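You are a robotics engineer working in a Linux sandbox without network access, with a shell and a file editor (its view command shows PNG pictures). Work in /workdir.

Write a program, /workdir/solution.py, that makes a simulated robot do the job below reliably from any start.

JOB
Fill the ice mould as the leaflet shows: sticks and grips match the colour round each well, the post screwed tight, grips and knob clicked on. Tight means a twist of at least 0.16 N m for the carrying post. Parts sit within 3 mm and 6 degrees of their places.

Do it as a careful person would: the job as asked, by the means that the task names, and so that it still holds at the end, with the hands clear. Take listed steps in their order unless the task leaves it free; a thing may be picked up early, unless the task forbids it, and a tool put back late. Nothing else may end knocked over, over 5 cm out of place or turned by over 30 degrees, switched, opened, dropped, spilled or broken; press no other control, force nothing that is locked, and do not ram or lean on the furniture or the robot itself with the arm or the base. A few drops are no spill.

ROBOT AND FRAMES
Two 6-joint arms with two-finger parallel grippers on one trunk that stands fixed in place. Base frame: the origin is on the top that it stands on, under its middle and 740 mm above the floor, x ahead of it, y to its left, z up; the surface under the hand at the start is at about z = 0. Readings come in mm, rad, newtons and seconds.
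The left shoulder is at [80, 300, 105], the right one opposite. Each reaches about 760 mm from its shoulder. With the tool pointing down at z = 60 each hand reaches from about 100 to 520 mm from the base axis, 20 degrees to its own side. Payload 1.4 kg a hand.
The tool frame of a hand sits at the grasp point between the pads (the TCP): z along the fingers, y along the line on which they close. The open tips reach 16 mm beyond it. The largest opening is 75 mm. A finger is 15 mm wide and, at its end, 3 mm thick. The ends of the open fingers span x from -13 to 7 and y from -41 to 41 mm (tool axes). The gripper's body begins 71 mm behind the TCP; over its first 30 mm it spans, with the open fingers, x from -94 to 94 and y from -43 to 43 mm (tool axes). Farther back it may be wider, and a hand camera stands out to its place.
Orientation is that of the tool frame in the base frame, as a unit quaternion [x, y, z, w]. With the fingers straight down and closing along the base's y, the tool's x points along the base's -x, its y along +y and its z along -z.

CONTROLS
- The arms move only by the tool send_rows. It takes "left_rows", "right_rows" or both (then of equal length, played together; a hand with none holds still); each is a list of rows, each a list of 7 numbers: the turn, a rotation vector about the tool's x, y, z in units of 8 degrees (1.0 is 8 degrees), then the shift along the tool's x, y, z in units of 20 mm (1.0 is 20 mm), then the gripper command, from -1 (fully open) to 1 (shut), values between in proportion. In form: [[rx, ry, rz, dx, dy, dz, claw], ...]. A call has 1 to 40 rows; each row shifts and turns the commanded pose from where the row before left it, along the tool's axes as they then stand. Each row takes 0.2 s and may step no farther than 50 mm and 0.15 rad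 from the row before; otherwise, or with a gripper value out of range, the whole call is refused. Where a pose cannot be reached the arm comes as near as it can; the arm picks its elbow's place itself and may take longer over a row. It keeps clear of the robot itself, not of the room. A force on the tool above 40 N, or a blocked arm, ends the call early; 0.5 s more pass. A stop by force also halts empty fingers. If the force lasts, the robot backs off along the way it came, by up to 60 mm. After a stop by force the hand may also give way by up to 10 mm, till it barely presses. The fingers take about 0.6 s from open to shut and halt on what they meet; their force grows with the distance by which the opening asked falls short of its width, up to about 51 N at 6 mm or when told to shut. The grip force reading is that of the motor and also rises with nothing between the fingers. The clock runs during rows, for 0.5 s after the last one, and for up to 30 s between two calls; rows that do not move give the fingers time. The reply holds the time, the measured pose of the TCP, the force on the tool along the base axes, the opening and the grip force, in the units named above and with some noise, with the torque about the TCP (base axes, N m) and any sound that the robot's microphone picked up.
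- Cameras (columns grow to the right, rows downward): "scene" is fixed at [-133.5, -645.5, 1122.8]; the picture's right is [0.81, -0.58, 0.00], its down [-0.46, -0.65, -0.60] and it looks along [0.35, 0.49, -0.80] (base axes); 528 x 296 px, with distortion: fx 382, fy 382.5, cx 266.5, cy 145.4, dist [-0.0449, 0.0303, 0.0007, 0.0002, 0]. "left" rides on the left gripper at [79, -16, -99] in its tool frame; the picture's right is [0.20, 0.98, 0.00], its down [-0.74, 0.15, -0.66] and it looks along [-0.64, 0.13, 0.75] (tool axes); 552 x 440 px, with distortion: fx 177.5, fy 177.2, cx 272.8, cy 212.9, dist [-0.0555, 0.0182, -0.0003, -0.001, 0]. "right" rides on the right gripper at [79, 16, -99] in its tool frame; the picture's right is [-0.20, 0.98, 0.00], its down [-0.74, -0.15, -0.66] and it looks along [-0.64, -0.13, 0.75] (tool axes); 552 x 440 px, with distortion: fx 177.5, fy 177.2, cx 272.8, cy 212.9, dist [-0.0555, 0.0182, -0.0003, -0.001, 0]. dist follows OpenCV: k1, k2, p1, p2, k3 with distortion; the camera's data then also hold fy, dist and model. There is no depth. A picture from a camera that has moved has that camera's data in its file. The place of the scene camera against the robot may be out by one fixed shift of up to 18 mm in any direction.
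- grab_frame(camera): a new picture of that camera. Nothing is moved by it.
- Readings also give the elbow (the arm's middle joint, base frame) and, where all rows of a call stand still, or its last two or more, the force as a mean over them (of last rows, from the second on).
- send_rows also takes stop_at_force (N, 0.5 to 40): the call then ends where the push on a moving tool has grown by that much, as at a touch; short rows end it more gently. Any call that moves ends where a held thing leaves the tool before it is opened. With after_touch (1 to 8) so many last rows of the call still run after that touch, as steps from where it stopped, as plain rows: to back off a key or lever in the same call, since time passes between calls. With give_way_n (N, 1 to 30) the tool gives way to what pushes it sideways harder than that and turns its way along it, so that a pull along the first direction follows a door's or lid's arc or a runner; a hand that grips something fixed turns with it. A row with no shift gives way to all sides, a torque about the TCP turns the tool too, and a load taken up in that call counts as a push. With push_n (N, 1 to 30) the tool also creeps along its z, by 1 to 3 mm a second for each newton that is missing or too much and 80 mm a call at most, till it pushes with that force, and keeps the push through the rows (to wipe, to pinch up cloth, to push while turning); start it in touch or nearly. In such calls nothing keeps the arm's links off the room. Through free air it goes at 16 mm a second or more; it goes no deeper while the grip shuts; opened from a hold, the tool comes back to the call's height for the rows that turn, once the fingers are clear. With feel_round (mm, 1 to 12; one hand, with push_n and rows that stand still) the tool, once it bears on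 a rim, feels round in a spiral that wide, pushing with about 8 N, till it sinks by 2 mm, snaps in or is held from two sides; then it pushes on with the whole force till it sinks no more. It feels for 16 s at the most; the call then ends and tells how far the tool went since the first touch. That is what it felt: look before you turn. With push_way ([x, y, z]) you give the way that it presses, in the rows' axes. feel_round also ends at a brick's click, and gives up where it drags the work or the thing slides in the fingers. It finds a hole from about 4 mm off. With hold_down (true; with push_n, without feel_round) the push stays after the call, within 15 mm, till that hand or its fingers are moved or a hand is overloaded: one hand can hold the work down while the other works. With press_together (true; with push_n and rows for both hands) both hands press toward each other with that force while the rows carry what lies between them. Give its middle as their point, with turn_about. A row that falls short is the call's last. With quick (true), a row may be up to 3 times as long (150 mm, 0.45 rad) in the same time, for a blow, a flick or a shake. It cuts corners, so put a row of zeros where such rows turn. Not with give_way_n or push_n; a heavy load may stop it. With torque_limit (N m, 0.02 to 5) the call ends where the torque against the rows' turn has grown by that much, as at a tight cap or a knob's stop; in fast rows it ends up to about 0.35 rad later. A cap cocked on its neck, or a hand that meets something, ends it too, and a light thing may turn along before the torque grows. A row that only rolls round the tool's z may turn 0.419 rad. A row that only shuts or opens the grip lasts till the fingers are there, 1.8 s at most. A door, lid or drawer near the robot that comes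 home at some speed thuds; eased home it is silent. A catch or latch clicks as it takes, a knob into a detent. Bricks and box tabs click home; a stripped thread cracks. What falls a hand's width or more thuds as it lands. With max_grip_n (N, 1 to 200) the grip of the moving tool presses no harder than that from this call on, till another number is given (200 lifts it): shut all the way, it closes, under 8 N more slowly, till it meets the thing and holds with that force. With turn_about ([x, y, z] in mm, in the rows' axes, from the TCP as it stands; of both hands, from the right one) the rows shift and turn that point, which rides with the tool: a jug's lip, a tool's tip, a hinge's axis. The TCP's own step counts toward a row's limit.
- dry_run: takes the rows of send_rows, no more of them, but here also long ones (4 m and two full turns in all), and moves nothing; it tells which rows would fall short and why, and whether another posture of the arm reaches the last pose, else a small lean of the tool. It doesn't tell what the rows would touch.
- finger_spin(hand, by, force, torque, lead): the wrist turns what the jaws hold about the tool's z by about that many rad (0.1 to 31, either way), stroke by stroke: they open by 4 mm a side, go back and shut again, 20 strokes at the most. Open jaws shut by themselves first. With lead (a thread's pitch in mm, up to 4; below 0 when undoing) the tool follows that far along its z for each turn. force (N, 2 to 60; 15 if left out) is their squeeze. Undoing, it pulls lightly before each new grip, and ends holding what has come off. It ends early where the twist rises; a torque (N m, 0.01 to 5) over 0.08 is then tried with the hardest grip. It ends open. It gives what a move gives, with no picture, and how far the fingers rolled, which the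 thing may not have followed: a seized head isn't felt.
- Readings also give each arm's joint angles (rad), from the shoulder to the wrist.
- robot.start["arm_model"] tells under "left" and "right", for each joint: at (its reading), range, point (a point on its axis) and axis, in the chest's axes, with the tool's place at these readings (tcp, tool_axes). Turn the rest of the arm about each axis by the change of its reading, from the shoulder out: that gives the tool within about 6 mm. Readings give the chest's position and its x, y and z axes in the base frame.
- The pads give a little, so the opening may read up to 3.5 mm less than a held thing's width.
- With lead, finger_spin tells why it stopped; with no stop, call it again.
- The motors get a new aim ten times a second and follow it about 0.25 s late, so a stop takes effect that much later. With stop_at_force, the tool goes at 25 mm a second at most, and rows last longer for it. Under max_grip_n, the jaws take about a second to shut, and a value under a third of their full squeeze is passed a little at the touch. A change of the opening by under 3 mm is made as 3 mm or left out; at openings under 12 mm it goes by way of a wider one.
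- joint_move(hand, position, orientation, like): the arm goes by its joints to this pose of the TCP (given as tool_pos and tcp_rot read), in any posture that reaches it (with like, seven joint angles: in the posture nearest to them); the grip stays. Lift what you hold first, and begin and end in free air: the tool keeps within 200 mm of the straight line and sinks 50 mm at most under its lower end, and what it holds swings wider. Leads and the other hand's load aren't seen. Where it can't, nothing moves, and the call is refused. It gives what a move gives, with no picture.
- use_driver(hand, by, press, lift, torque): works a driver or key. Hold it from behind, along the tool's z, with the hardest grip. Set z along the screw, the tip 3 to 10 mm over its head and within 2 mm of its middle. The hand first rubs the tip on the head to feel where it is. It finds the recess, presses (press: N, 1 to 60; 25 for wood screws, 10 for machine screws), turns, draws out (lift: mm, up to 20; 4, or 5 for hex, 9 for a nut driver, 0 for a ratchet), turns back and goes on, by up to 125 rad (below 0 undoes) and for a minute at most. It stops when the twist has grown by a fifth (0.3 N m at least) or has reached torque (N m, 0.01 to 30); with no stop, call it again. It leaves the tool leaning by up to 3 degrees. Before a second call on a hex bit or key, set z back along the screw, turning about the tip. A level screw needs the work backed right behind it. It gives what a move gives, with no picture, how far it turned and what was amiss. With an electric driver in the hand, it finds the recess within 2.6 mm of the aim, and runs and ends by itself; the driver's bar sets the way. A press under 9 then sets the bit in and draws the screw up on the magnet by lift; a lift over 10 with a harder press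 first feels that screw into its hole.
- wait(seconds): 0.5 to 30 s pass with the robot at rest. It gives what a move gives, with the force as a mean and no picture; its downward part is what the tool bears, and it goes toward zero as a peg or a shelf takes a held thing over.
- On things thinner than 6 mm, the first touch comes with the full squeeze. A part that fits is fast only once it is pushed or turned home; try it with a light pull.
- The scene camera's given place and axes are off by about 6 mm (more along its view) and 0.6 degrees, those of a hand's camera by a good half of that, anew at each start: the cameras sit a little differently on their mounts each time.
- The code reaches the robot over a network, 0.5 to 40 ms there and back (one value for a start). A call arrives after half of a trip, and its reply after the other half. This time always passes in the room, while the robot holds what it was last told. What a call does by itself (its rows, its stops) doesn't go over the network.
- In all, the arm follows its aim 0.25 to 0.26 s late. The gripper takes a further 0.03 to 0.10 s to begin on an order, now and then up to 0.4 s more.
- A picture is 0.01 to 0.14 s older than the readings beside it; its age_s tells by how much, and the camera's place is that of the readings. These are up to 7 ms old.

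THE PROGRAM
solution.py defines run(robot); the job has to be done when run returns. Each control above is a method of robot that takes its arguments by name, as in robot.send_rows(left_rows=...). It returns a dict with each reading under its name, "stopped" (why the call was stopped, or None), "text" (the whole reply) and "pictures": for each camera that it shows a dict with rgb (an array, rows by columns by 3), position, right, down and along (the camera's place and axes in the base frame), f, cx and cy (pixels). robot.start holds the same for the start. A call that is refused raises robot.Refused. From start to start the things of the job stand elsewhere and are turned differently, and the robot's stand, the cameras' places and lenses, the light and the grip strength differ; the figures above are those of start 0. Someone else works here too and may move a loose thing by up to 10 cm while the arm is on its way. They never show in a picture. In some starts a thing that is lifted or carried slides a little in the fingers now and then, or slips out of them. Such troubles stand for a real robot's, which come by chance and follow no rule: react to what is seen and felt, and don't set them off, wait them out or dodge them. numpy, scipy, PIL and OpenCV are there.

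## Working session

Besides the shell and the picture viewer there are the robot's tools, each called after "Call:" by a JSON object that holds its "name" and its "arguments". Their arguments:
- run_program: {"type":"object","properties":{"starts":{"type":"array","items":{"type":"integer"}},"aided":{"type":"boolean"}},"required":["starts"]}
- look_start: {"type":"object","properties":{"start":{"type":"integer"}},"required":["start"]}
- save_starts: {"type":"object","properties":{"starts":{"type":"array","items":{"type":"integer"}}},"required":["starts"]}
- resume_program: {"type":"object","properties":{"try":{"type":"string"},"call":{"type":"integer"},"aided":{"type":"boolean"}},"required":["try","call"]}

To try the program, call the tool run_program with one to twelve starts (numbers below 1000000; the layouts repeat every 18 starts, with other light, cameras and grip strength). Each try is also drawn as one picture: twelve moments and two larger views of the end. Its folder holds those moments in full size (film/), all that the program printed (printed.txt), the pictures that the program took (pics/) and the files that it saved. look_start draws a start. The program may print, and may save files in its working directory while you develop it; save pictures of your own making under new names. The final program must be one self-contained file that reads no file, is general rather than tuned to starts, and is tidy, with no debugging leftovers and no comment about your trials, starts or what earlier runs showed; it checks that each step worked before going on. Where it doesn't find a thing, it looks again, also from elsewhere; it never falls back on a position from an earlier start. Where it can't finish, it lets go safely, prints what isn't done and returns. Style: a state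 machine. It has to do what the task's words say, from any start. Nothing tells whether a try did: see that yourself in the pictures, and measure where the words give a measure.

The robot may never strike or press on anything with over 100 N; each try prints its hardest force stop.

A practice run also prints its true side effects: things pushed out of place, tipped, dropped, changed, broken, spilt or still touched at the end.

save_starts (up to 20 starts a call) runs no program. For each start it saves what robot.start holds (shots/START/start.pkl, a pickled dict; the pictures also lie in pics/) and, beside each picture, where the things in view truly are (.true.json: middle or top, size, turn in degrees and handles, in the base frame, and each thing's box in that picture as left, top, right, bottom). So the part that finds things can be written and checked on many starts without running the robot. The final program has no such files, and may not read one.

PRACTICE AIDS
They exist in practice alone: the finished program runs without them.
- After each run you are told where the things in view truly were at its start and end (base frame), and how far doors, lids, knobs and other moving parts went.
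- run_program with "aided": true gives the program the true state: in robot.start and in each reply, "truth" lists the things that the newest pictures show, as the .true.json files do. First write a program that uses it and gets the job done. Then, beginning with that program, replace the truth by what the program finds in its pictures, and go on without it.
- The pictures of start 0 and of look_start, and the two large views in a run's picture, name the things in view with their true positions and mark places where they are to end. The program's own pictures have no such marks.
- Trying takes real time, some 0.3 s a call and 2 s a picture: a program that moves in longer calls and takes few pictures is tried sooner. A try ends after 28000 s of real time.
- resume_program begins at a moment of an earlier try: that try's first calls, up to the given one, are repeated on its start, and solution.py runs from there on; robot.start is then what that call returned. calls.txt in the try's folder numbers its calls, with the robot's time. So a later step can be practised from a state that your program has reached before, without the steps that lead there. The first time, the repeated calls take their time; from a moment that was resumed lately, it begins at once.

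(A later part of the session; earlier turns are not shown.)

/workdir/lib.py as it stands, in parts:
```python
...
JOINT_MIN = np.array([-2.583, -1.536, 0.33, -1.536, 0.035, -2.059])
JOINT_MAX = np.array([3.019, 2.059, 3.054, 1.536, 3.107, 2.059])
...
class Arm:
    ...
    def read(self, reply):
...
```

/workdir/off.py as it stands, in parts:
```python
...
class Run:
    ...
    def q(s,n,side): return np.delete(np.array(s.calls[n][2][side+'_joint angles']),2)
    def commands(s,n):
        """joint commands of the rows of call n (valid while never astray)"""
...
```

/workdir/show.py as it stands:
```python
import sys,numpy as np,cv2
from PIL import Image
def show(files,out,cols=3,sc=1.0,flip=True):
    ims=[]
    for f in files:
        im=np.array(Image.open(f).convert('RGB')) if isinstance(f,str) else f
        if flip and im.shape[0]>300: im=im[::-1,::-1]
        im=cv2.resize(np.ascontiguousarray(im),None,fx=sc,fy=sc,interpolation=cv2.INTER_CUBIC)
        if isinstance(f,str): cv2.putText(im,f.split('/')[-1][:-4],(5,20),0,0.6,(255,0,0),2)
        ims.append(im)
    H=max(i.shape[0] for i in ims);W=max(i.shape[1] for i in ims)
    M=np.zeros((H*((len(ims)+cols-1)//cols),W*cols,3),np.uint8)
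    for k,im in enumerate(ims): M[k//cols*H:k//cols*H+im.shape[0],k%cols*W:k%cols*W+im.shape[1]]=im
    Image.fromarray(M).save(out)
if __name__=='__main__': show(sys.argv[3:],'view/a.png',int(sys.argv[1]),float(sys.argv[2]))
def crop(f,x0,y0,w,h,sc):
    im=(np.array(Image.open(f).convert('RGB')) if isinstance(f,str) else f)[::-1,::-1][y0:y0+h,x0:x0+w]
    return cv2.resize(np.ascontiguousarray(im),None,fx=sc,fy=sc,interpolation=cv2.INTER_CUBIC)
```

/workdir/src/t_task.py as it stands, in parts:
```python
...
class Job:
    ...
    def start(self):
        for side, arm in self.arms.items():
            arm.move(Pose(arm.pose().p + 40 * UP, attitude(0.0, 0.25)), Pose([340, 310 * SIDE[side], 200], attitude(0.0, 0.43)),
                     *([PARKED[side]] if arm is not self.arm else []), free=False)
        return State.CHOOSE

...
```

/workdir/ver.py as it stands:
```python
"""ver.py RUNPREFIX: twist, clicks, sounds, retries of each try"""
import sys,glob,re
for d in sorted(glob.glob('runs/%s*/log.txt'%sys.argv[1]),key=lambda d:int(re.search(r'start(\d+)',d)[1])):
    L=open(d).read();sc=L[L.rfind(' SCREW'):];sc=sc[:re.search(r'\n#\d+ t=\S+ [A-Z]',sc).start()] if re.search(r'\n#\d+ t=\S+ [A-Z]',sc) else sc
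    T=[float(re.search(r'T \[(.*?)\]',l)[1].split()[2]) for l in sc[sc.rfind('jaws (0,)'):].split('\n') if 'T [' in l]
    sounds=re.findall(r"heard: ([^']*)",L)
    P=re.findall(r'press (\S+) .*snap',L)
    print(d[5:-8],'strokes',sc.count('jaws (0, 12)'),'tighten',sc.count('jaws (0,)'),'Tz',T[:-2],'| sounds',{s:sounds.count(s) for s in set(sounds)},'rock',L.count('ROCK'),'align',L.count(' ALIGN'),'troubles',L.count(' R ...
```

Call:
{"name": "run_program", "arguments": {"starts": [66,67,68,69,70,71,72,73,74,75,76,77], "aided": true}}

```text
start 66: the program ran to its end; ended at 825 s after 640 calls; force stops 0; side effects: none; picture: runs/039_start66/film.png
truly, at the start (base frame, mm): freezer block middle [293.0, 8.0, 22.0], turned -86.0 degrees; mould tube middle [214.0, 358.0, 29.0], turned -93.0 degrees; cucumber stick middle [342.0, 201.0, 34.0], turned -93.0 degrees; mould tube middle [211.0, 283.0, 29.0], turned -93.0 degrees; carrot stick middle [349.0, 351.0, 34.0], turned -93.0 degrees; mould tube middle [207.0, 208.0, 29.0], turned -93.0 degrees; beetroot stick middle [405.0, 273.0, 34.0], turned -93.0 degrees; mould tube middle [274.0, 355.0, 29.0], turned -93.0 degrees; cucumber stick middle [409.0, 348.0, 34.0], turned -93.0 degrees; mould tube middle [271.0, 280.0, 29.0], turned -93.0 degrees; carrot stick middle [402.0, 199.0, 34.0], turned -93.0 degrees; mould tube middle [267.0, 205.0, 29.0], turned -93.0 degrees; beetroot stick middle [346.0, 276.0, 34.0], turned -93.0 degrees; carrying post middle [403.0, -225.0, 61.0], turned -90.0 degrees; carrying knob middle [403.0, -320.0, 20.0], turned -90.0 degrees; green grip middle [283.0, -275.0, 29.0], turned -90.0 degrees
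truly, at the end (base frame, mm): freezer block middle [293.0, 8.0, 22.0], turned -86.0 degrees; mould tube middle [350.0, -20.0, 35.0], turned -158.0 degrees; cucumber stick middle [299.0, -57.0, 44.0], turned -133.0 degrees; mould tube middle [297.0, -56.0, 35.0], turned 150.0 degrees; carrot stick middle [351.0, -20.0, 44.0], turned -160.0 degrees; mould tube middle [345.0, 44.0, 35.0], turned -77.0 degrees; beetroot stick middle [239.0, -29.0, 44.0], turned -87.0 degrees; mould tube middle [288.0, 72.0, 35.0], turned -48.0 degrees; cucumber stick middle [288.0, 71.0, 44.0], turned 145.0 degrees; mould tube middle [239.0, -28.0, 35.0], turned 142.0 degrees; carrot stick middle [235.0, 36.0, 44.0], turned -158.0 degrees; mould tube middle [235.0, 36.0, 35.0], turned 123.0 degrees; beetroot stick middle [345.0, 44.0, 44.0], turned -138.0 degrees; carrying post middle [293.0, 8.0, 85.0], turned -42.0 degrees; carrying knob middle [293.0, 8.0, 144.0], turned -32.0 degrees; green grip middle [297.0, -56.0, 76.0], turned -49.0 degrees
PICK: the tube stands a little aside
The mould is filled.
real 1495 s, cpu 51 s, 640 calls, sim 825 s

start 67: the program ran to its end; ended at 795 s after 649 calls; force stops 0; side effects: none; picture: runs/039_start67/film.png
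truly, at the start (base frame, mm): freezer block middle [295.0, -44.0, 22.0], turned -95.0 degrees; mould tube middle [212.0, 285.0, 29.0], turned -90.0 degrees; cucumber stick middle [347.0, 135.0, 34.0], turned -90.0 degrees; mould tube middle [212.0, 210.0, 29.0], turned -90.0 degrees; carrot stick middle [347.0, 285.0, 34.0], turned -90.0 degrees; mould tube middle [212.0, 135.0, 29.0], turned -90.0 degrees; beetroot stick middle [407.0, 210.0, 34.0], turned -90.0 degrees; mould tube middle [272.0, 285.0, 29.0], turned -90.0 degrees; cucumber stick middle [407.0, 285.0, 34.0], turned -90.0 degrees; mould tube middle [272.0, 210.0, 29.0], turned -90.0 degrees; carrot stick middle [407.0, 135.0, 34.0], turned -90.0 degrees; mould tube middle [272.0, 135.0, 29.0], turned -90.0 degrees; beetroot stick middle [347.0, 210.0, 34.0], turned -90.0 degrees; carrying post middle [400.0, -259.0, 61.0], turned -95.0 degrees; carrying knob middle [391.0, -354.0, 20.0], turned -95.0 degrees; green grip middle [276.0, -297.0, 29.0], turned -95.0 degrees
truly, at the end (base frame, mm): freezer block middle [295.0, -44.0, 22.0], turned -95.0 degrees; mould tube middle [348.0, -81.0, 35.0], turned -168.0 degrees; cucumber stick middle [290.0, -108.0, 44.0], turned -127.0 degrees; mould tube middle [290.0, -108.0, 35.0], turned -153.0 degrees; mould tube middle [237.0, -71.0, 35.0], turned -39.0 degrees; beetroot stick middle [237.0, -73.0, 44.0], turned -85.0 degrees; mould tube middle [354.0, -18.0, 35.0], turned -92.0 degrees; cucumber stick middle [303.0, 20.0, 44.0], turned -47.0 degrees; mould tube middle [301.0, 20.0, 35.0], turned -169.0 degrees; carrot stick middle [244.0, -8.0, 44.0], turned -65.0 degrees; mould tube middle [243.0, -7.0, 35.0], turned -86.0 degrees; beetroot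 stick middle [353.0, -18.0, 44.0], turned -134.0 degrees; carrying post middle [295.0, -44.0, 85.0], turned -48.0 degrees; carrying knob middle [295.0, -44.0, 144.0], turned -39.0 degrees; green grip middle [290.0, -108.0, 76.0], turned -56.0 degrees; orange grip middle [348.0, -81.0, 76.0], turned -21.0 degrees
PICK: the tube isn't where it was
The mould is filled.
real 1487 s, cpu 50 s, 649 calls, sim 795 s

start 68: the program ran to its end; ended at 859 s after 662 calls; force stops 0; side effects: none; picture: runs/039_start68/film.png
truly, at the start (base frame, mm): freezer block middle [369.0, -148.0, 22.0], turned -91.0 degrees; mould tube middle [262.0, 185.0, 29.0], turned -90.0 degrees; cucumber stick middle [397.0, 35.0, 34.0], turned -90.0 degrees; mould tube middle [262.0, 110.0, 29.0], turned -90.0 degrees; carrot stick middle [397.0, 185.0, 34.0], turned -90.0 degrees; mould tube middle [262.0, 35.0, 29.0], turned -90.0 degrees; beetroot stick middle [457.0, 110.0, 34.0], turned -90.0 degrees; mould tube middle [322.0, 185.0, 29.0], turned -90.0 degrees; cucumber stick middle [457.0, 185.0, 34.0], turned -90.0 degrees; mould tube middle [322.0, 110.0, 29.0], turned -90.0 degrees; carrot stick middle [457.0, 35.0, 34.0], turned -90.0 degrees; mould tube middle [322.0, 35.0, 29.0], turned -90.0 degrees; beetroot stick middle [397.0, 110.0, 34.0], turned -90.0 degrees; carrying post middle [429.0, -398.0, 61.0], turned -97.0 degrees; carrying knob middle [417.0, -492.0, 20.0], turned -97.0 degrees; green grip middle [303.0, -433.0, 29.0], turned -97.0 degrees
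truly, at the end (base frame, mm): freezer block middle [369.0, -148.0, 22.0], turned -91.0 degrees; mould tube middle [425.0, -117.0, 35.0], turned -160.0 degrees; cucumber stick middle [368.0, -212.0, 44.0], turned -119.0 degrees; mould tube middle [312.0, -179.0, 35.0], turned -70.0 degrees; carrot stick middle [313.0, -117.0, 44.0], turned -128.0 degrees; mould tube middle [424.0, -181.0, 35.0], turned 172.0 degrees; beetroot stick middle [313.0, -180.0, 44.0], turned -126.0 degrees; mould tube middle [370.0, -85.0, 35.0], turned -137.0 degrees; cucumber stick middle [370.0, -85.0, 44.0], turned -125.0 degrees; mould tube middle [314.0, -116.0, 35.0], turned -115.0 degrees; carrot stick middle [423.0, -181.0, 44.0], turned -77.0 degrees; mould tube middle [367.0, -212.0, 35.0], turned 155.0 degrees; beetroot stick middle [426.0, -118.0, 44.0], turned -107.0 degrees; carrying post middle [369.0, -148.0, 85.0], turned -63.0 degrees; carrying knob middle [369.0, -148.0, 144.0], turned -45.0 degrees; green grip middle [367.0, -212.0, 76.0], turned -54.0 degrees
CALIBRATE: the left arm didn't get to its place
PICK: the tube isn't where it was
CENTRE: the fingers don't get round the purple stick
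The mould is filled.
real 1561 s, cpu 54 s, 662 calls, sim 859 s

start 69: the program ran to its end; ended at 825 s after 648 calls; force stops 0; side effects: none; picture: runs/039_start69/film.png
truly, at the start (base frame, mm): freezer block middle [313.0, 45.0, 22.0], turned -83.0 degrees; mould tube middle [212.0, 385.0, 29.0], turned -90.0 degrees; cucumber stick middle [347.0, 235.0, 34.0], turned -90.0 degrees; mould tube middle [212.0, 310.0, 29.0], turned -90.0 degrees; carrot stick middle [347.0, 385.0, 34.0], turned -90.0 degrees; mould tube middle [212.0, 235.0, 29.0], turned -90.0 degrees; beetroot stick middle [407.0, 310.0, 34.0], turned -90.0 degrees; mould tube middle [272.0, 385.0, 29.0], turned -90.0 degrees; cucumber stick middle [407.0, 385.0, 34.0], turned -90.0 degrees; mould tube middle [272.0, 310.0, 29.0], turned -90.0 degrees; carrot stick middle [407.0, 235.0, 34.0], turned -90.0 degrees; mould tube middle [272.0, 235.0, 29.0], turned -90.0 degrees; beetroot stick middle [347.0, 310.0, 34.0], turned -90.0 degrees; carrying post middle [389.0, -186.0, 61.0], turned -87.0 degrees; carrying knob middle [394.0, -281.0, 20.0], turned -87.0 degrees; green grip middle [272.0, -243.0, 29.0], turned -87.0 degrees
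truly, at the end (base frame, mm): freezer block middle [313.0, 45.0, 22.0], turned -83.0 degrees; mould tube middle [363.0, 84.0, 35.0], turned 73.0 degrees; cucumber stick middle [322.0, -20.0, 44.0], turned -137.0 degrees; mould tube middle [371.0, 20.0, 35.0], turned -138.0 degrees; carrot stick middle [371.0, 21.0, 44.0], turned -118.0 degrees; mould tube middle [321.0, -19.0, 35.0], turned -159.0 degrees; beetroot stick middle [264.0, 7.0, 44.0], turned -145.0 degrees; mould tube middle [253.0, 69.0, 35.0], turned -154.0 degrees; cucumber stick middle [304.0, 107.0, 44.0], turned -143.0 degrees; mould tube middle [262.0, 6.0, 35.0], turned -78.0 degrees; carrot stick middle [253.0, 69.0, 44.0], turned -131.0 degrees; mould tube middle [304.0, 108.0, 35.0], turned -163.0 degrees; beetroot stick middle [364.0, 83.0, 44.0], turned -136.0 degrees; carrying post middle [313.0, 45.0, 85.0], turned -44.0 degrees; carrying knob middle [313.0, 45.0, 144.0], turned -35.0 degrees; green grip middle [321.0, -19.0, 76.0], turned -40.0 degrees
The mould is filled.
real 1579 s, cpu 48 s, 648 calls, sim 825 s

start 70: the program ran to its end; ended at 809 s after 611 calls; force stops 0; side effects: none; picture: runs/039_start70/film.png
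truly, at the start (base frame, mm): freezer block middle [384.0, 1.0, 22.0], turned -102.0 degrees; mould tube middle [265.0, 357.0, 29.0], turned -94.0 degrees; cucumber stick middle [389.0, 199.0, 34.0], turned -94.0 degrees; mould tube middle [260.0, 283.0, 29.0], turned -94.0 degrees; carrot stick middle [399.0, 349.0, 34.0], turned -94.0 degrees; mould tube middle [255.0, 208.0, 29.0], turned -94.0 degrees; beetroot stick middle [454.0, 270.0, 34.0], turned -94.0 degrees; mould tube middle [324.0, 354.0, 29.0], turned -94.0 degrees; cucumber stick middle [459.0, 345.0, 34.0], turned -94.0 degrees; mould tube middle [320.0, 279.0, 29.0], turned -94.0 degrees; carrot stick middle [449.0, 195.0, 34.0], turned -94.0 degrees; mould tube middle [315.0, 204.0, 29.0], turned -94.0 degrees; beetroot stick middle [394.0, 274.0, 34.0], turned -94.0 degrees; carrying post middle [454.0, -214.0, 61.0], turned -89.0 degrees; carrying knob middle [455.0, -309.0, 20.0], turned -89.0 degrees; green grip middle [335.0, -265.0, 29.0], turned -89.0 degrees
truly, at the end (base frame, mm): freezer block middle [384.0, 1.0, 22.0], turned -102.0 degrees; mould tube middle [371.0, -62.0, 35.0], turned 168.0 degrees; cucumber stick middle [372.0, -62.0, 44.0], turned -100.0 degrees; mould tube middle [432.0, -41.0, 35.0], turned -124.0 degrees; carrot stick middle [432.0, -41.0, 44.0], turned -137.0 degrees; mould tube middle [444.0, 21.0, 35.0], turned -80.0 degrees; beetroot stick middle [323.0, -20.0, 44.0], turned -139.0 degrees; mould tube middle [336.0, 43.0, 35.0], turned -153.0 degrees; cucumber stick middle [398.0, 61.0, 44.0], turned -133.0 degrees; mould tube middle [323.0, -19.0, 35.0], turned -67.0 degrees; carrot stick middle [336.0, 43.0, 44.0], turned -121.0 degrees; mould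 tube middle [397.0, 63.0, 35.0], turned -172.0 degrees; beetroot stick middle [444.0, 22.0, 44.0], turned -151.0 degrees; carrying post middle [384.0, 1.0, 85.0], turned -52.0 degrees; carrying knob middle [384.0, 1.0, 144.0], turned -46.0 degrees; green grip middle [371.0, -62.0, 76.0], turned -59.0 degrees
The mould is filled.
real 1470 s, cpu 46 s, 611 calls, sim 809 s

start 71: the program ran to its end; ended at 855 s after 645 calls; force stops 0; side effects: none; picture: runs/039_start71/film.png
truly, at the start (base frame, mm): freezer block middle [344.0, 3.0, 22.0], turned -82.0 degrees; mould tube middle [273.0, 362.0, 29.0], turned -98.0 degrees; cucumber stick middle [385.0, 194.0, 34.0], turned -98.0 degrees; mould tube middle [262.0, 288.0, 29.0], turned -98.0 degrees; carrot stick middle [407.0, 342.0, 34.0], turned -98.0 degrees; mould tube middle [251.0, 213.0, 29.0], turned -98.0 degrees; beetroot stick middle [455.0, 259.0, 34.0], turned -98.0 degrees; mould tube middle [332.0, 353.0, 29.0], turned -98.0 degrees; cucumber stick middle [466.0, 333.0, 34.0], turned -98.0 degrees; mould tube middle [321.0, 279.0, 29.0], turned -98.0 degrees; carrot stick middle [444.0, 185.0, 34.0], turned -98.0 degrees; mould tube middle [311.0, 205.0, 29.0], turned -98.0 degrees; beetroot stick middle [396.0, 268.0, 34.0], turned -98.0 degrees; carrying post middle [408.0, -208.0, 61.0], turned -84.0 degrees; carrying knob middle [418.0, -302.0, 20.0], turned -84.0 degrees; green grip middle [294.0, -270.0, 29.0], turned -84.0 degrees
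truly, at the end (base frame, mm): freezer block middle [395.0, 22.0, 22.0], turned -82.0 degrees; mould tube middle [445.0, 61.0, 35.0], turned -99.0 degrees; cucumber stick middle [405.0, -42.0, 44.0], turned -139.0 degrees; mould tube middle [454.0, -2.0, 35.0], turned -118.0 degrees; carrot stick middle [454.0, -2.0, 44.0], turned -115.0 degrees; mould tube middle [403.0, -42.0, 35.0], turned -140.0 degrees; beetroot stick middle [343.0, -18.0, 44.0], turned -137.0 degrees; mould tube middle [336.0, 46.0, 35.0], turned -138.0 degrees; cucumber stick middle [385.0, 86.0, 44.0], turned -136.0 degrees; mould tube middle [344.0, -18.0, 35.0], turned -64.0 degrees; carrot stick middle [337.0, 46.0, 44.0], turned -132.0 degrees; mould tube middle [386.0, 86.0, 35.0], turned -148.0 degrees; beetroot stick middle [446.0, 60.0, 44.0], turned -138.0 degrees; carrying post middle [395.0, 22.0, 85.0], turned -47.0 degrees; carrying knob middle [395.0, 22.0, 144.0], turned -39.0 degrees; green grip middle [403.0, -42.0, 76.0], turned -53.0 degrees
The mould is filled.
real 1565 s, cpu 49 s, 645 calls, sim 856 s

start 72: the program ran to its end; ended at 792 s after 622 calls; force stops 0; side effects: none; picture: runs/039_start72/film.png
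truly, at the start (base frame, mm): freezer block middle [353.0, -12.0, 22.0], turned -84.0 degrees; mould tube middle [262.0, 335.0, 29.0], turned -90.0 degrees; cucumber stick middle [397.0, 185.0, 34.0], turned -90.0 degrees; mould tube middle [262.0, 260.0, 29.0], turned -90.0 degrees; carrot stick middle [397.0, 335.0, 34.0], turned -90.0 degrees; beetroot stick middle [457.0, 260.0, 34.0], turned -90.0 degrees; mould tube middle [322.0, 335.0, 29.0], turned -90.0 degrees; cucumber stick middle [457.0, 335.0, 34.0], turned -90.0 degrees; mould tube middle [322.0, 260.0, 29.0], turned -90.0 degrees; carrot stick middle [457.0, 185.0, 34.0], turned -90.0 degrees; mould tube middle [322.0, 185.0, 29.0], turned -90.0 degrees; beetroot stick middle [397.0, 260.0, 34.0], turned -90.0 degrees; carrying post middle [444.0, -209.0, 61.0], turned -90.0 degrees; carrying knob middle [443.0, -304.0, 20.0], turned -90.0 degrees; green grip middle [323.0, -258.0, 29.0], turned -90.0 degrees; orange grip middle [263.0, -333.0, 29.0], turned -90.0 degrees
truly, at the end (base frame, mm): freezer block middle [353.0, -12.0, 22.0], turned -84.0 degrees; mould tube middle [411.0, -38.0, 35.0], turned -150.0 degrees; cucumber stick middle [360.0, -76.0, 44.0], turned -130.0 degrees; mould tube middle [359.0, -75.0, 35.0], turned -135.0 degrees; carrot stick middle [412.0, -38.0, 44.0], turned -147.0 degrees; mould tube middle [404.0, 26.0, 35.0], turned -46.0 degrees; beetroot stick middle [302.0, -50.0, 44.0], turned -138.0 degrees; mould tube middle [301.0, -49.0, 35.0], turned -73.0 degrees; cucumber stick middle [347.0, 52.0, 44.0], turned -138.0 degrees; mould tube middle [346.0, 52.0, 35.0], turned -171.0 degrees; carrot stick middle [296.0, 14.0, 44.0], turned -126.0 degrees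; mould tube middle [295.0, 14.0, 35.0], turned -98.0 degrees; beetroot stick middle [405.0, 26.0, 44.0], turned -128.0 degrees; carrying post middle [353.0, -12.0, 85.0], turned -47.0 degrees; carrying knob middle [353.0, -12.0, 144.0], turned -44.0 degrees; green grip middle [360.0, -75.0, 76.0], turned -61.0 degrees
The mould is filled.
real 1422 s, cpu 46 s, 622 calls, sim 792 s

start 73: the program ran to its end; ended at 857 s after 900 calls; force stops 0; side effects: none; picture: runs/039_start73/film.png
truly, at the start (base frame, mm): freezer block middle [288.0, -51.0, 22.0], turned -96.0 degrees; mould tube middle [162.0, 285.0, 29.0], turned -90.0 degrees; cucumber stick middle [297.0, 135.0, 34.0], turned -90.0 degrees; mould tube middle [162.0, 210.0, 29.0], turned -90.0 degrees; carrot stick middle [297.0, 285.0, 34.0], turned -90.0 degrees; mould tube middle [162.0, 135.0, 29.0], turned -90.0 degrees; beetroot stick middle [357.0, 210.0, 34.0], turned -90.0 degrees; mould tube middle [222.0, 285.0, 29.0], turned -90.0 degrees; cucumber stick middle [357.0, 285.0, 34.0], turned -90.0 degrees; mould tube middle [222.0, 210.0, 29.0], turned -90.0 degrees; carrot stick middle [357.0, 135.0, 34.0], turned -90.0 degrees; mould tube middle [222.0, 135.0, 29.0], turned -90.0 degrees; beetroot stick middle [297.0, 210.0, 34.0], turned -90.0 degrees; carrying post middle [351.0, -287.0, 61.0], turned -93.0 degrees; carrying knob middle [346.0, -382.0, 20.0], turned -93.0 degrees; green grip middle [228.0, -331.0, 29.0], turned -93.0 degrees
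truly, at the end (base frame, mm): freezer block middle [288.0, -51.0, 22.0], turned -96.0 degrees; mould tube middle [281.0, -114.0, 35.0], turned 180.0 degrees; cucumber stick middle [282.0, -115.0, 44.0], turned -135.0 degrees; mould tube middle [339.0, -88.0, 35.0], turned -116.0 degrees; carrot stick middle [339.0, -89.0, 44.0], turned -144.0 degrees; mould tube middle [293.0, 13.0, 35.0], turned -148.0 degrees; beetroot stick middle [230.0, -78.0, 44.0], turned -133.0 degrees; mould tube middle [345.0, -24.0, 35.0], turned 138.0 degrees; cucumber stick middle [293.0, 12.0, 44.0], turned -136.0 degrees; mould tube middle [229.0, -78.0, 35.0], turned -70.0 degrees; carrot stick middle [236.0, -14.0, 44.0], turned -121.0 degrees; mould tube middle [235.0, -14.0, 35.0], turned -87.0 degrees; beetroot stick middle [347.0, -25.0, 44.0], turned -111.0 degrees; carrying post middle [288.0, -51.0, 85.0], turned -58.0 degrees; carrying knob middle [288.0, -51.0, 144.0], turned -33.0 degrees; green grip middle [281.0, -114.0, 76.0], turned -25.0 degrees
The mould is filled.
real 1701 s, cpu 57 s, 900 calls, sim 857 s

start 74: the program ran to its end; ended at 897 s after 752 calls; force stops 0; side effects: none; picture: runs/039_start74/film.png
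truly, at the start (base frame, mm): freezer block middle [255.0, -143.0, 22.0], turned -86.0 degrees; mould tube middle [162.0, 185.0, 29.0], turned -90.0 degrees; cucumber stick middle [297.0, 35.0, 34.0], turned -90.0 degrees; mould tube middle [162.0, 110.0, 29.0], turned -90.0 degrees; carrot stick middle [297.0, 185.0, 34.0], turned -90.0 degrees; mould tube middle [162.0, 35.0, 29.0], turned -90.0 degrees; beetroot stick middle [357.0, 110.0, 34.0], turned -90.0 degrees; mould tube middle [222.0, 185.0, 29.0], turned -90.0 degrees; cucumber stick middle [357.0, 185.0, 34.0], turned -90.0 degrees; mould tube middle [222.0, 110.0, 29.0], turned -90.0 degrees; carrot stick middle [357.0, 35.0, 34.0], turned -90.0 degrees; mould tube middle [222.0, 35.0, 29.0], turned -90.0 degrees; beetroot stick middle [297.0, 110.0, 34.0], turned -90.0 degrees; carrying post middle [345.0, -384.0, 61.0], turned -92.0 degrees; carrying knob middle [342.0, -479.0, 20.0], turned -92.0 degrees; orange grip middle [161.0, -503.0, 29.0], turned -92.0 degrees
truly, at the end (base frame, mm): freezer block middle [255.0, -143.0, 22.0], turned -86.0 degrees; mould tube middle [202.0, -179.0, 35.0], turned -124.0 degrees; cucumber stick middle [251.0, -80.0, 44.0], turned -118.0 degrees; mould tube middle [197.0, -116.0, 35.0], turned -68.0 degrees; carrot stick middle [314.0, -172.0, 44.0], turned -173.0 degrees; beetroot stick middle [309.0, -107.0, 44.0], turned -151.0 degrees; mould tube middle [308.0, -108.0, 35.0], turned 156.0 degrees; mould tube middle [250.0, -79.0, 35.0], turned -122.0 degrees; carrot stick middle [196.0, -116.0, 44.0], turned -96.0 degrees; mould tube middle [313.0, -172.0, 35.0], turned 166.0 degrees; beetroot stick middle [201.0, -180.0, 44.0], turned -109.0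 degrees; carrying post middle [255.0, -143.0, 85.0], turned -27.0 degrees; carrying knob middle [255.0, -143.0, 144.0], turned -19.0 degrees; green grip middle [259.0, -207.0, 76.0], turned -26.0 degrees; orange grip middle [197.0, -116.0, 76.0], turned 27.0 degrees; purple grip middle [308.0, -108.0, 76.0], turned -7.0 degrees
CENTRE: the fingers don't get round the orange stick
The mould is filled.
real 1635 s, cpu 56 s, 752 calls, sim 897 s

start 75: the program ran to its end; ended at 863 s after 664 calls; force stops 0; side effects: none; picture: runs/039_start75/film.png
truly, at the start (base frame, mm): freezer block middle [374.0, 10.0, 22.0], turned -96.0 degrees; mould tube middle [262.0, 335.0, 29.0], turned -90.0 degrees; cucumber stick middle [397.0, 185.0, 34.0], turned -90.0 degrees; mould tube middle [262.0, 260.0, 29.0], turned -90.0 degrees; carrot stick middle [397.0, 335.0, 34.0], turned -90.0 degrees; beetroot stick middle [457.0, 260.0, 34.0], turned -90.0 degrees; mould tube middle [322.0, 335.0, 29.0], turned -90.0 degrees; cucumber stick middle [457.0, 335.0, 34.0], turned -90.0 degrees; mould tube middle [322.0, 260.0, 29.0], turned -90.0 degrees; carrot stick middle [457.0, 185.0, 34.0], turned -90.0 degrees; mould tube middle [322.0, 185.0, 29.0], turned -90.0 degrees; beetroot stick middle [397.0, 260.0, 34.0], turned -90.0 degrees; carrying post middle [438.0, -240.0, 61.0], turned -96.0 degrees; carrying knob middle [429.0, -335.0, 20.0], turned -96.0 degrees; green grip middle [314.0, -278.0, 29.0], turned -96.0 degrees; orange grip middle [247.0, -347.0, 29.0], turned -96.0 degrees
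truly, at the end (base frame, mm): freezer block middle [374.0, 10.0, 22.0], turned -96.0 degrees; mould tube middle [368.0, -54.0, 35.0], turned -168.0 degrees; cucumber stick middle [367.0, -56.0, 44.0], turned -136.0 degrees; mould tube middle [426.0, -28.0, 35.0], turned -23.0 degrees; mould tube middle [433.0, 37.0, 35.0], turned -55.0 degrees; beetroot stick middle [317.0, -17.0, 44.0], turned -71.0 degrees; mould tube middle [381.0, 73.0, 35.0], turned -50.0 degrees; cucumber stick middle [380.0, 74.0, 44.0], turned 154.0 degrees; mould tube middle [315.0, -17.0, 35.0], turned 149.0 degrees; carrot stick middle [322.0, 47.0, 44.0], turned -66.0 degrees; mould tube middle [322.0, 47.0, 35.0], turned -109.0 degrees; beetroot stick middle [434.0, 37.0, 44.0], turned -138.0 degrees; carrying post middle [374.0, 10.0, 85.0], turned -52.0 degrees; carrying knob middle [374.0, 10.0, 144.0], turned -45.0 degrees; green grip middle [368.0, -54.0, 76.0], turned -61.0 degrees; orange grip middle [426.0, -28.0, 76.0], turned -23.0 degrees
PICK: the tube isn't where it was
The mould is filled.
real 1618 s, cpu 53 s, 664 calls, sim 863 s

start 76: the program ran to its end; ended at 907 s after 729 calls; force stops 0; side effects: none; picture: runs/039_start76/film.png
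truly, at the start (base frame, mm): freezer block middle [371.0, -97.0, 22.0], turned -92.0 degrees; mould tube middle [266.0, 254.0, 29.0], turned -95.0 degrees; cucumber stick middle [389.0, 94.0, 34.0], turned -95.0 degrees; mould tube middle [261.0, 179.0, 29.0], turned -95.0 degrees; carrot stick middle [401.0, 243.0, 34.0], turned -95.0 degrees; mould tube middle [255.0, 104.0, 29.0], turned -95.0 degrees; beetroot stick middle [455.0, 164.0, 34.0], turned -95.0 degrees; mould tube middle [326.0, 249.0, 29.0], turned -95.0 degrees; cucumber stick middle [461.0, 239.0, 34.0], turned -95.0 degrees; mould tube middle [320.0, 174.0, 29.0], turned -95.0 degrees; carrot stick middle [449.0, 89.0, 34.0], turned -95.0 degrees; mould tube middle [314.0, 100.0, 29.0], turned -95.0 degrees; beetroot stick middle [395.0, 169.0, 34.0], turned -95.0 degrees; carrying post middle [439.0, -337.0, 61.0], turned -92.0 degrees; carrying knob middle [435.0, -432.0, 20.0], turned -92.0 degrees; green grip middle [317.0, -382.0, 29.0], turned -92.0 degrees
truly, at the end (base frame, mm): freezer block middle [371.0, -97.0, 22.0], turned -92.0 degrees; mould tube middle [369.0, -161.0, 35.0], turned -112.0 degrees; cucumber stick middle [369.0, -162.0, 44.0], turned -80.0 degrees; mould tube middle [428.0, -66.0, 35.0], turned 173.0 degrees; carrot stick middle [425.0, -132.0, 44.0], turned 179.0 degrees; mould tube middle [425.0, -131.0, 35.0], turned 153.0 degrees; beetroot stick middle [315.0, -128.0, 44.0], turned -134.0 degrees; mould tube middle [315.0, -127.0, 35.0], turned -91.0 degrees; cucumber stick middle [374.0, -34.0, 44.0], turned -134.0 degrees; mould tube middle [373.0, -33.0, 35.0], turned -158.0 degrees; carrot stick middle [318.0, -64.0, 44.0], turned -123.0 degrees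; mould tube middle [317.0, -63.0, 35.0], turned -98.0 degrees; beetroot stick middle [430.0, -65.0, 44.0], turned -124.0 degrees; carrying post middle [371.0, -97.0, 85.0], turned -43.0 degrees; carrying knob middle [371.0, -97.0, 144.0], turned -37.0 degrees; green grip middle [369.0, -161.0, 76.0], turned -48.0 degrees
The mould is filled.
real 1662 s, cpu 62 s, 729 calls, sim 907 s

start 77: the program ran to its end; ended at 804 s after 637 calls; force stops 0; side effects: none; picture: runs/039_start77/film.png
truly, at the start (base frame, mm): freezer block middle [373.0, -7.0, 22.0], turned -98.0 degrees; mould tube middle [259.0, 368.0, 29.0], turned -94.0 degrees; cucumber stick middle [383.0, 208.0, 34.0], turned -94.0 degrees; mould tube middle [254.0, 293.0, 29.0], turned -94.0 degrees; carrot stick middle [394.0, 358.0, 34.0], turned -94.0 degrees; mould tube middle [248.0, 219.0, 29.0], turned -94.0 degrees; beetroot stick middle [448.0, 279.0, 34.0], turned -94.0 degrees; mould tube middle [319.0, 364.0, 29.0], turned -94.0 degrees; cucumber stick middle [454.0, 353.0, 34.0], turned -94.0 degrees; mould tube middle [314.0, 289.0, 29.0], turned -94.0 degrees; carrot stick middle [443.0, 204.0, 34.0], turned -94.0 degrees; mould tube middle [308.0, 214.0, 29.0], turned -94.0 degrees; beetroot stick middle [388.0, 283.0, 34.0], turned -94.0 degrees; carrying post middle [423.0, -226.0, 61.0], turned -91.0 degrees; carrying knob middle [420.0, -321.0, 20.0], turned -91.0 degrees; green grip middle [301.0, -273.0, 29.0], turned -91.0 degrees
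truly, at the end (base frame, mm): freezer block middle [373.0, -7.0, 22.0], turned -98.0 degrees; mould tube middle [432.0, 17.0, 35.0], turned 135.0 degrees; cucumber stick middle [364.0, -72.0, 44.0], turned -94.0 degrees; mould tube middle [363.0, -71.0, 35.0], turned -94.0 degrees; mould tube middle [423.0, -47.0, 35.0], turned -59.0 degrees; beetroot stick middle [312.0, -31.0, 44.0], turned -137.0 degrees; mould tube middle [322.0, 32.0, 35.0], turned -150.0 degrees; cucumber stick middle [382.0, 58.0, 44.0], turned -142.0 degrees; mould tube middle [313.0, -31.0, 35.0], turned -73.0 degrees; carrot stick middle [322.0, 32.0, 44.0], turned -123.0 degrees; mould tube middle [382.0, 56.0, 35.0], turned 179.0 degrees; beetroot stick middle [431.0, 17.0, 44.0], turned -149.0 degrees; carrying post middle [373.0, -7.0, 85.0], turned -59.0 degrees; carrying knob middle [373.0, -7.0, 144.0], turned -46.0 degrees; green grip middle [363.0, -71.0, 76.0], turned -60.0 degrees; orange grip middle [423.0, -47.0, 76.0], turned -24.0 degrees
The mould is filled.
real 1541 s, cpu 48 s, 637 calls, sim 804 s
```

```bash
cd /workdir && export OMP_NUM_THREADS=1 && cp -r src src_039 && python q_end.py 039 | sed 's/np.float64//g'; python ver.py 039 | cut -c1-130; python q_cen.py 039 | sed 's/np.float64//g'; python - <<'E'
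import glob,re
from collections import Counter
c=Counter()
for f in glob.glob('/workdir/runs/039*/log.txt'):
    L=open(f).read()
    for m in re.finditer(r' LOWER \n(.*?)\n#\d+ t=\S+ ([A-Z]+)',L,re.S):
        k=re.findall(r'ROCK (\w+)',m[1])
        if k: c[k[0],len(k),m[2]]+=1
print(sorted(c.items()))
E
```

```text
72
stick first sd [0.96 0.83] [1.28 1.52 1.79 2.1  2.56] over 2.7: 0
tube first sd [0.53 0.51] [0.65 0.92 1.09 1.36 1.97] over 2.7: 0
stick end sd [0.93 0.86] [1.19 1.54 1.95 2.53 3.  ] over 2.7: 1
tube end sd [0.46 0.46] [0.53 0.78 1.07 1.26 1.4 ] over 2.7: 0
first stick-tube [(0.0, 13), (1.0, 29), (1.4, 17), (2.0, 3), (2.2, 9), (2.8, 1)]
end stick-tube [(0.0, 10), (1.0, 33), (1.4, 18), (2.0, 5), (2.2, 6)]
tilts Counter({0.0: 72}) Counter({0.0: 72})
corr [(0.73), (0.7)] change sd [0.69 0.66]
well centred first 37 end [0.93 1.36 1.63 1.95 2.16]
039_start66 strokes 8 tighten 1 Tz [0.13, 0.33, 0.37] | sounds {'snap': 7} rock 7 align 21 troubles 1 checks 21
039_start67 strokes 7 tighten 1 Tz [0.21, 0.34, 0.32, 0.34, 0.35, 0.39] | sounds {'snap': 7} rock 10 align 24 troubles 1 checks 22
039_start68 strokes 8 tighten 1 Tz [0.14, 0.37] | sounds {'snap': 7} rock 5 align 21 troubles 3 checks 22
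039_start69 strokes 8 tighten 1 Tz [0.12, 0.39] | sounds {'snap': 7} rock 5 align 23 troubles 0 checks 23
039_start70 strokes 13 tighten 1 Tz [0.11, 0.37, 0.41] | sounds {'snap': 7} rock 4 align 21 troubles 0 checks 21
039_start71 strokes 13 tighten 1 Tz [0.13, 0.43, 0.15] | sounds {'snap': 7} rock 4 align 22 troubles 0 checks 22
039_start72 strokes 9 tighten 1 Tz [0.17, 0.31, 0.34] | sounds {'snap': 7} rock 2 align 23 troubles 0 checks 23
039_start73 strokes 7 tighten 1 Tz [0.14, 0.35, 0.38] | sounds {'snap': 7} rock 3 align 24 troubles 0 checks 25
039_start74 strokes 7 tighten 1 Tz [0.2, 0.34, 0.07] | sounds {'snap': 7} rock 6 align 25 troubles 1 checks 25
039_start75 strokes 10 tighten 1 Tz [0.12, 0.24, 0.27, 0.31, 0.31, 0.32, 0.33, 0.39] | sounds {'snap': 7} rock 5 align 23 troubles
039_start76 strokes 8 tighten 1 Tz [0.19, 0.26, 0.37] | sounds {'snap': 7} rock 10 align 27 troubles 0 checks 24
039_start77 strokes 11 tighten 1 Tz [0.13, 0.47] | sounds {'snap': 7} rock 4 align 22 troubles 0 checks 22
104 Counter({(0.0): 72, (1.0): 30, (3.0): 2})
first 72 seen [ 0.29 -0.37] [1.5  0.61] arm [-0.07 -0.2 ] [0.82 0.56] seen-arm [ 0.35 -0.17] [1.24 0.5 ]
    purple 24 [ 0.28 -0.24] [1.11 0.48]
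    orange 24 [-0.48 -0.13] [0.82 0.61]
    green 24 [ 1.26 -0.13] [1.09 0.38]
again 30 seen [0.41 0.24] [0.93 0.93] arm [ 0.06 -0.08] [0.67 0.57] seen-arm [0.34 0.33] [1.   0.88]
    purple 11 [0.6  0.74] [1.49 0.85]
    orange 6 [0.  0.4] [0.44 0.46]
    green 13 [ 0.28 -0.06] [0.46 0.89]
agreed [0.62 0.7  0.85]
[(('grip', 1, 'CLICK'), 36), (('grip', 2, 'ALIGN'), 3), (('post', 1, 'RELEASE'), 1), (('tube', 1, 'RELEASE'), 16), (('tube', 2, 'ALIGN'), 3)]
```

```bash
cd /workdir && grep -B8 -A6 "CALIBRATE: the left" runs/039_start68/log.txt | cut -c1-200; for s in 68 74; do grep -B7 -A3 "CENTRE: " runs/039_start$s/log.txt | cut -c1-170; done
```

```text
   #10 send_rows: None ['head pan, tilt: [-0.279, 0.838]']
      cal 3 misfit 0.33 [ 384.62 -156.26   30.  ] 28.3 [  0.    38.93 -25.26 -57.07  -8.36  56.45] 3.9
   #12 joint_move: None ['head pan, tilt: [-0.279, 0.838]']
   #13 send_rows: None ['head pan, tilt: [-0.279, 0.838]']
      #13 follow err [-1.4  -0.99  8.49] rot 17 F [ 1.  -2.1 -2.1] T [-0.08  0.02 -0.13] gap 75.0
      cal 4 misfit 0.41 [ 384.41 -155.84   30.  ] 28.4 [  0.    35.95 -10.96 -68.22  -7.78  57.21] 7.2
   #15 joint_move: None ['head pan, tilt: [-0.279, 0.838]']
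   #16 send_rows: None ['head pan, tilt: [-0.279, 0.838]']
CALIBRATE: the left arm didn't get to its place
#16 t=25 RECOVER 
   #17 send_rows: None ['head pan, tilt: [-0.279, 0.838]']
      #17 jaws (75.0,) gap 75.0 moved [ 0.29 -0.42  1.03] F [ 0.5 -1.8  2.4] T [-0.03 -0.05  0.13]
#17 t=26 CALIBRATE 
   #18 joint_move: None ['head pan, tilt: [-0.279, 0.838]']
   #19 send_rows: None ['head pan, tilt: [-0.279, 0.838]']
   #407 send_rows: None ['head pan, tilt: [-0.279, 0.838]']
      #408 sight dblock [ 0.32 -0.43 -0.3 ] tilt [ 4. -1.] 
   #409 send_rows: None ['head pan, tilt: [-0.279, 0.838]']
      #409 follow err [-0.22  0.4   4.08] rot 7 F [ 8.6 -9.6  3.5] T [0.1  0.09 0.05] gap 35.8
   #410 send_rows: None ['head pan, tilt: [-0.279, 0.838]']
   #411 send_rows: None ['head pan, tilt: [-0.279, 0.838]']
      #411 follow err [ 0.36 -0.24  8.27] rot 13 F [ 8.2 -9.1  2.2] T [ 0.13  0.12 -0.03] gap 35.8
CENTRE: the fingers don't get round the purple stick
#411 t=572 RECOVER 
   #412 send_rows: None ['head pan, tilt: [-0.279, 0.838]']
      #412 follow* err [ 0.13 -0.57 -0.06] rot 3 F [-9.8 10.2 -5.3] T [-0.1  -0.12  0.02] gap 35.8
      fit[check] orange stick shown 1.00 agreed 0.95 moved [-1.85  0.92  1.91]
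      TRUE carrot stick [-1.23 -2.08 -1.05] z 14.0 tilt 0
#408 t=506 CENTRE 
      fit[centre] orange stick shown 1.00 agreed 0.97 moved [-2.12 -1.5   0.  ]
      #411 sight dblock [-0.55 -1.4   1.62] tilt [-0.  3.] 
      #413 follow err [-2.3   0.98  4.66] rot 7 F [ 7.9 -9.4  3.9] T [ 0.11  0.09 -0.04] gap 36.0
      #414 follow err [-0.32 -0.77  4.31] rot 8 F [  8.  -12.    3.6] T [ 0.12  0.1  -0.05] gap 36.0
CENTRE: the fingers don't get round the orange stick
#414 t=514 RECOVER 
      #415 follow* err [1.38 1.29 0.52] rot 5 F [-9.5 12.1 -6.1] T [-0.11 -0.06  0.08] gap 36.0
      #416 jaws (40,) gap 40.1 moved [0.32 0.06 0.16] F [-9.7 12.6 -6.7] T [-0.08 -0.06  0.07]
```

```bash
cd /workdir && export OMP_NUM_THREADS=1 && grep -l "head pan" runs/0[2-3]*/log.txt | tr '\n' ' '; grep -l "didn't get to its place" runs/0[2-3]*/log.txt | tr '\n' ' '; python - <<'E'
from off import *
R=Run('039_start68')
print([k for k in R.start if k not in('pictures','truth')]);print(R.start['text'][-600:])
h,Q=R.commands(16);print(Q[[0,len(Q)//2,-3,-2,-1]]);print(R.q(15,h),R.q(16,h),R.q(17,h));print(R.calls[16][2]['text'][:700]);print(JOINT_MIN,JOINT_MAX)
print(R.calls[15][1],R.calls[15][2]['left_tool_pos'],R.calls[15][2]['time'],R.calls[13][2]['time'])
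E
```

```text
runs/039_start68/log.txt runs/034_start115/log.txt runs/036_start100/log.txt runs/036_start101/log.txt runs/039_start68/log.txt ['stopped', 'text', 'time', 'left_tool_pos', 'left_tcp_rot', 'left_contact_force', 'left_torque', 'left_finger_gap', 'left_finger_force', 'left_joint angles', 'left_elbow', 'right_tool_pos', 'right_tcp_rot', 'right_contact_force', 'right_torque', 'right_finger_gap', 'right_finger_force', 'right_joint angles', 'right_elbow', 'chest position', 'chest axes', 'head pan, tilt', 'arm_model']
4, -0.03, -0.01]
left_finger_gap: 75.0
left_finger_force: 0.2
left_joint angles: [0.012, 0.433, 0.0, 1.332, 1.381, 1.553, 0.021]
left_elbow: [190.9, 297.9, 344.8]
right_tool_pos: [401.2, -293.3, 122.3]
right_tcp_rot: [0.005, 1.0, 0.008, -0.001]
right_contact_force: [-1.0, -0.6, 0.6]
right_torque: [-0.01, 0.02, -0.01]
right_finger_gap: 75.0
right_finger_force: 0.1
right_joint angles: [0.009, 0.445, 0.0, 1.288, 1.408, 1.555, 0.019]
right_elbow: [194.0, -299.0, 342.8]
chest position: [0.1, -0.1, 104.9]
chest axes: [[1.0, 0.0, 0.0], [0.0, 1.0, 0.0], [0.0, 0.0, 1.0]]
head pan, tilt: [-0.279, 0.838]
[[1.04 0.79 0.64 1.39 1.91 0.66]
 [1.06 0.95 0.47 1.44 1.84 0.58]
 [1.06 0.97 0.45 1.44 1.83 0.57]
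 [1.06 0.98 0.44 1.45 1.82 0.57]
 [1.06 0.98 0.44 1.45 1.82 0.57]]
[1.01 0.72 0.7  1.36 1.96 0.7 ] [1.06 0.99 0.38 1.47 1.84 0.58] [1.06 0.98 0.38 1.46 1.84 0.58]
time: 24.9
left_tool_pos: [326.9, -131.5, 117.9]
left_tcp_rot: [0.209, 0.957, -0.023, 0.2]
left_contact_force: [-0.3, 1.4, -0.2]
left_torque: [-0.05, -0.11, 0.14]
left_finger_gap: 75.0
left_finger_force: 0.0
left_joint angles: [1.058, 0.99, 0.0, 0.375, 1.466, 1.838, 0.585]
left_elbow: [178.1, 89.9, 250.0]
right_tool_pos: [208.4, -473.6, 221.5]
right_tcp_rot: [0.411, 0.899, -0.066, 0.135]
right_contact_force: [-1.6, 3.1, -4.1]
right_torque: [-0.07, -0.11, -0.09]
right_finger_gap: 75.0
right_finger_force: 0.1
right_joint angles: [-0.857, -0.199, 0.0, 1.602, 1.438, 1.58, -0.002]
right_elbow: [39.0, -276.1, 364.2]
left joints allow a turn about the tool's z of: [0.175, -1.396]
chest position: [0
[-2.58 -1.54  0.33 -1.54  0.04 -2.06] [3.02 2.06 3.05 1.54 3.11 2.06]
{'hand': 'left', 'position': [346.28207432506395, -88.0923868514333, 162.61505659815768], 'like': [1.010166814685309, 0.7210728823229702, 0.0, 0.7053497791005212, 1.3544257134847764, 1.9552735094330096, 0.699897220949491], 'orientation': [0.11534335829235702, 0.9593539188523348, -0.009540415573532985, 0.2573809405359943]} [345.8, -88.3, 162.5] 23.0 22.0
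```

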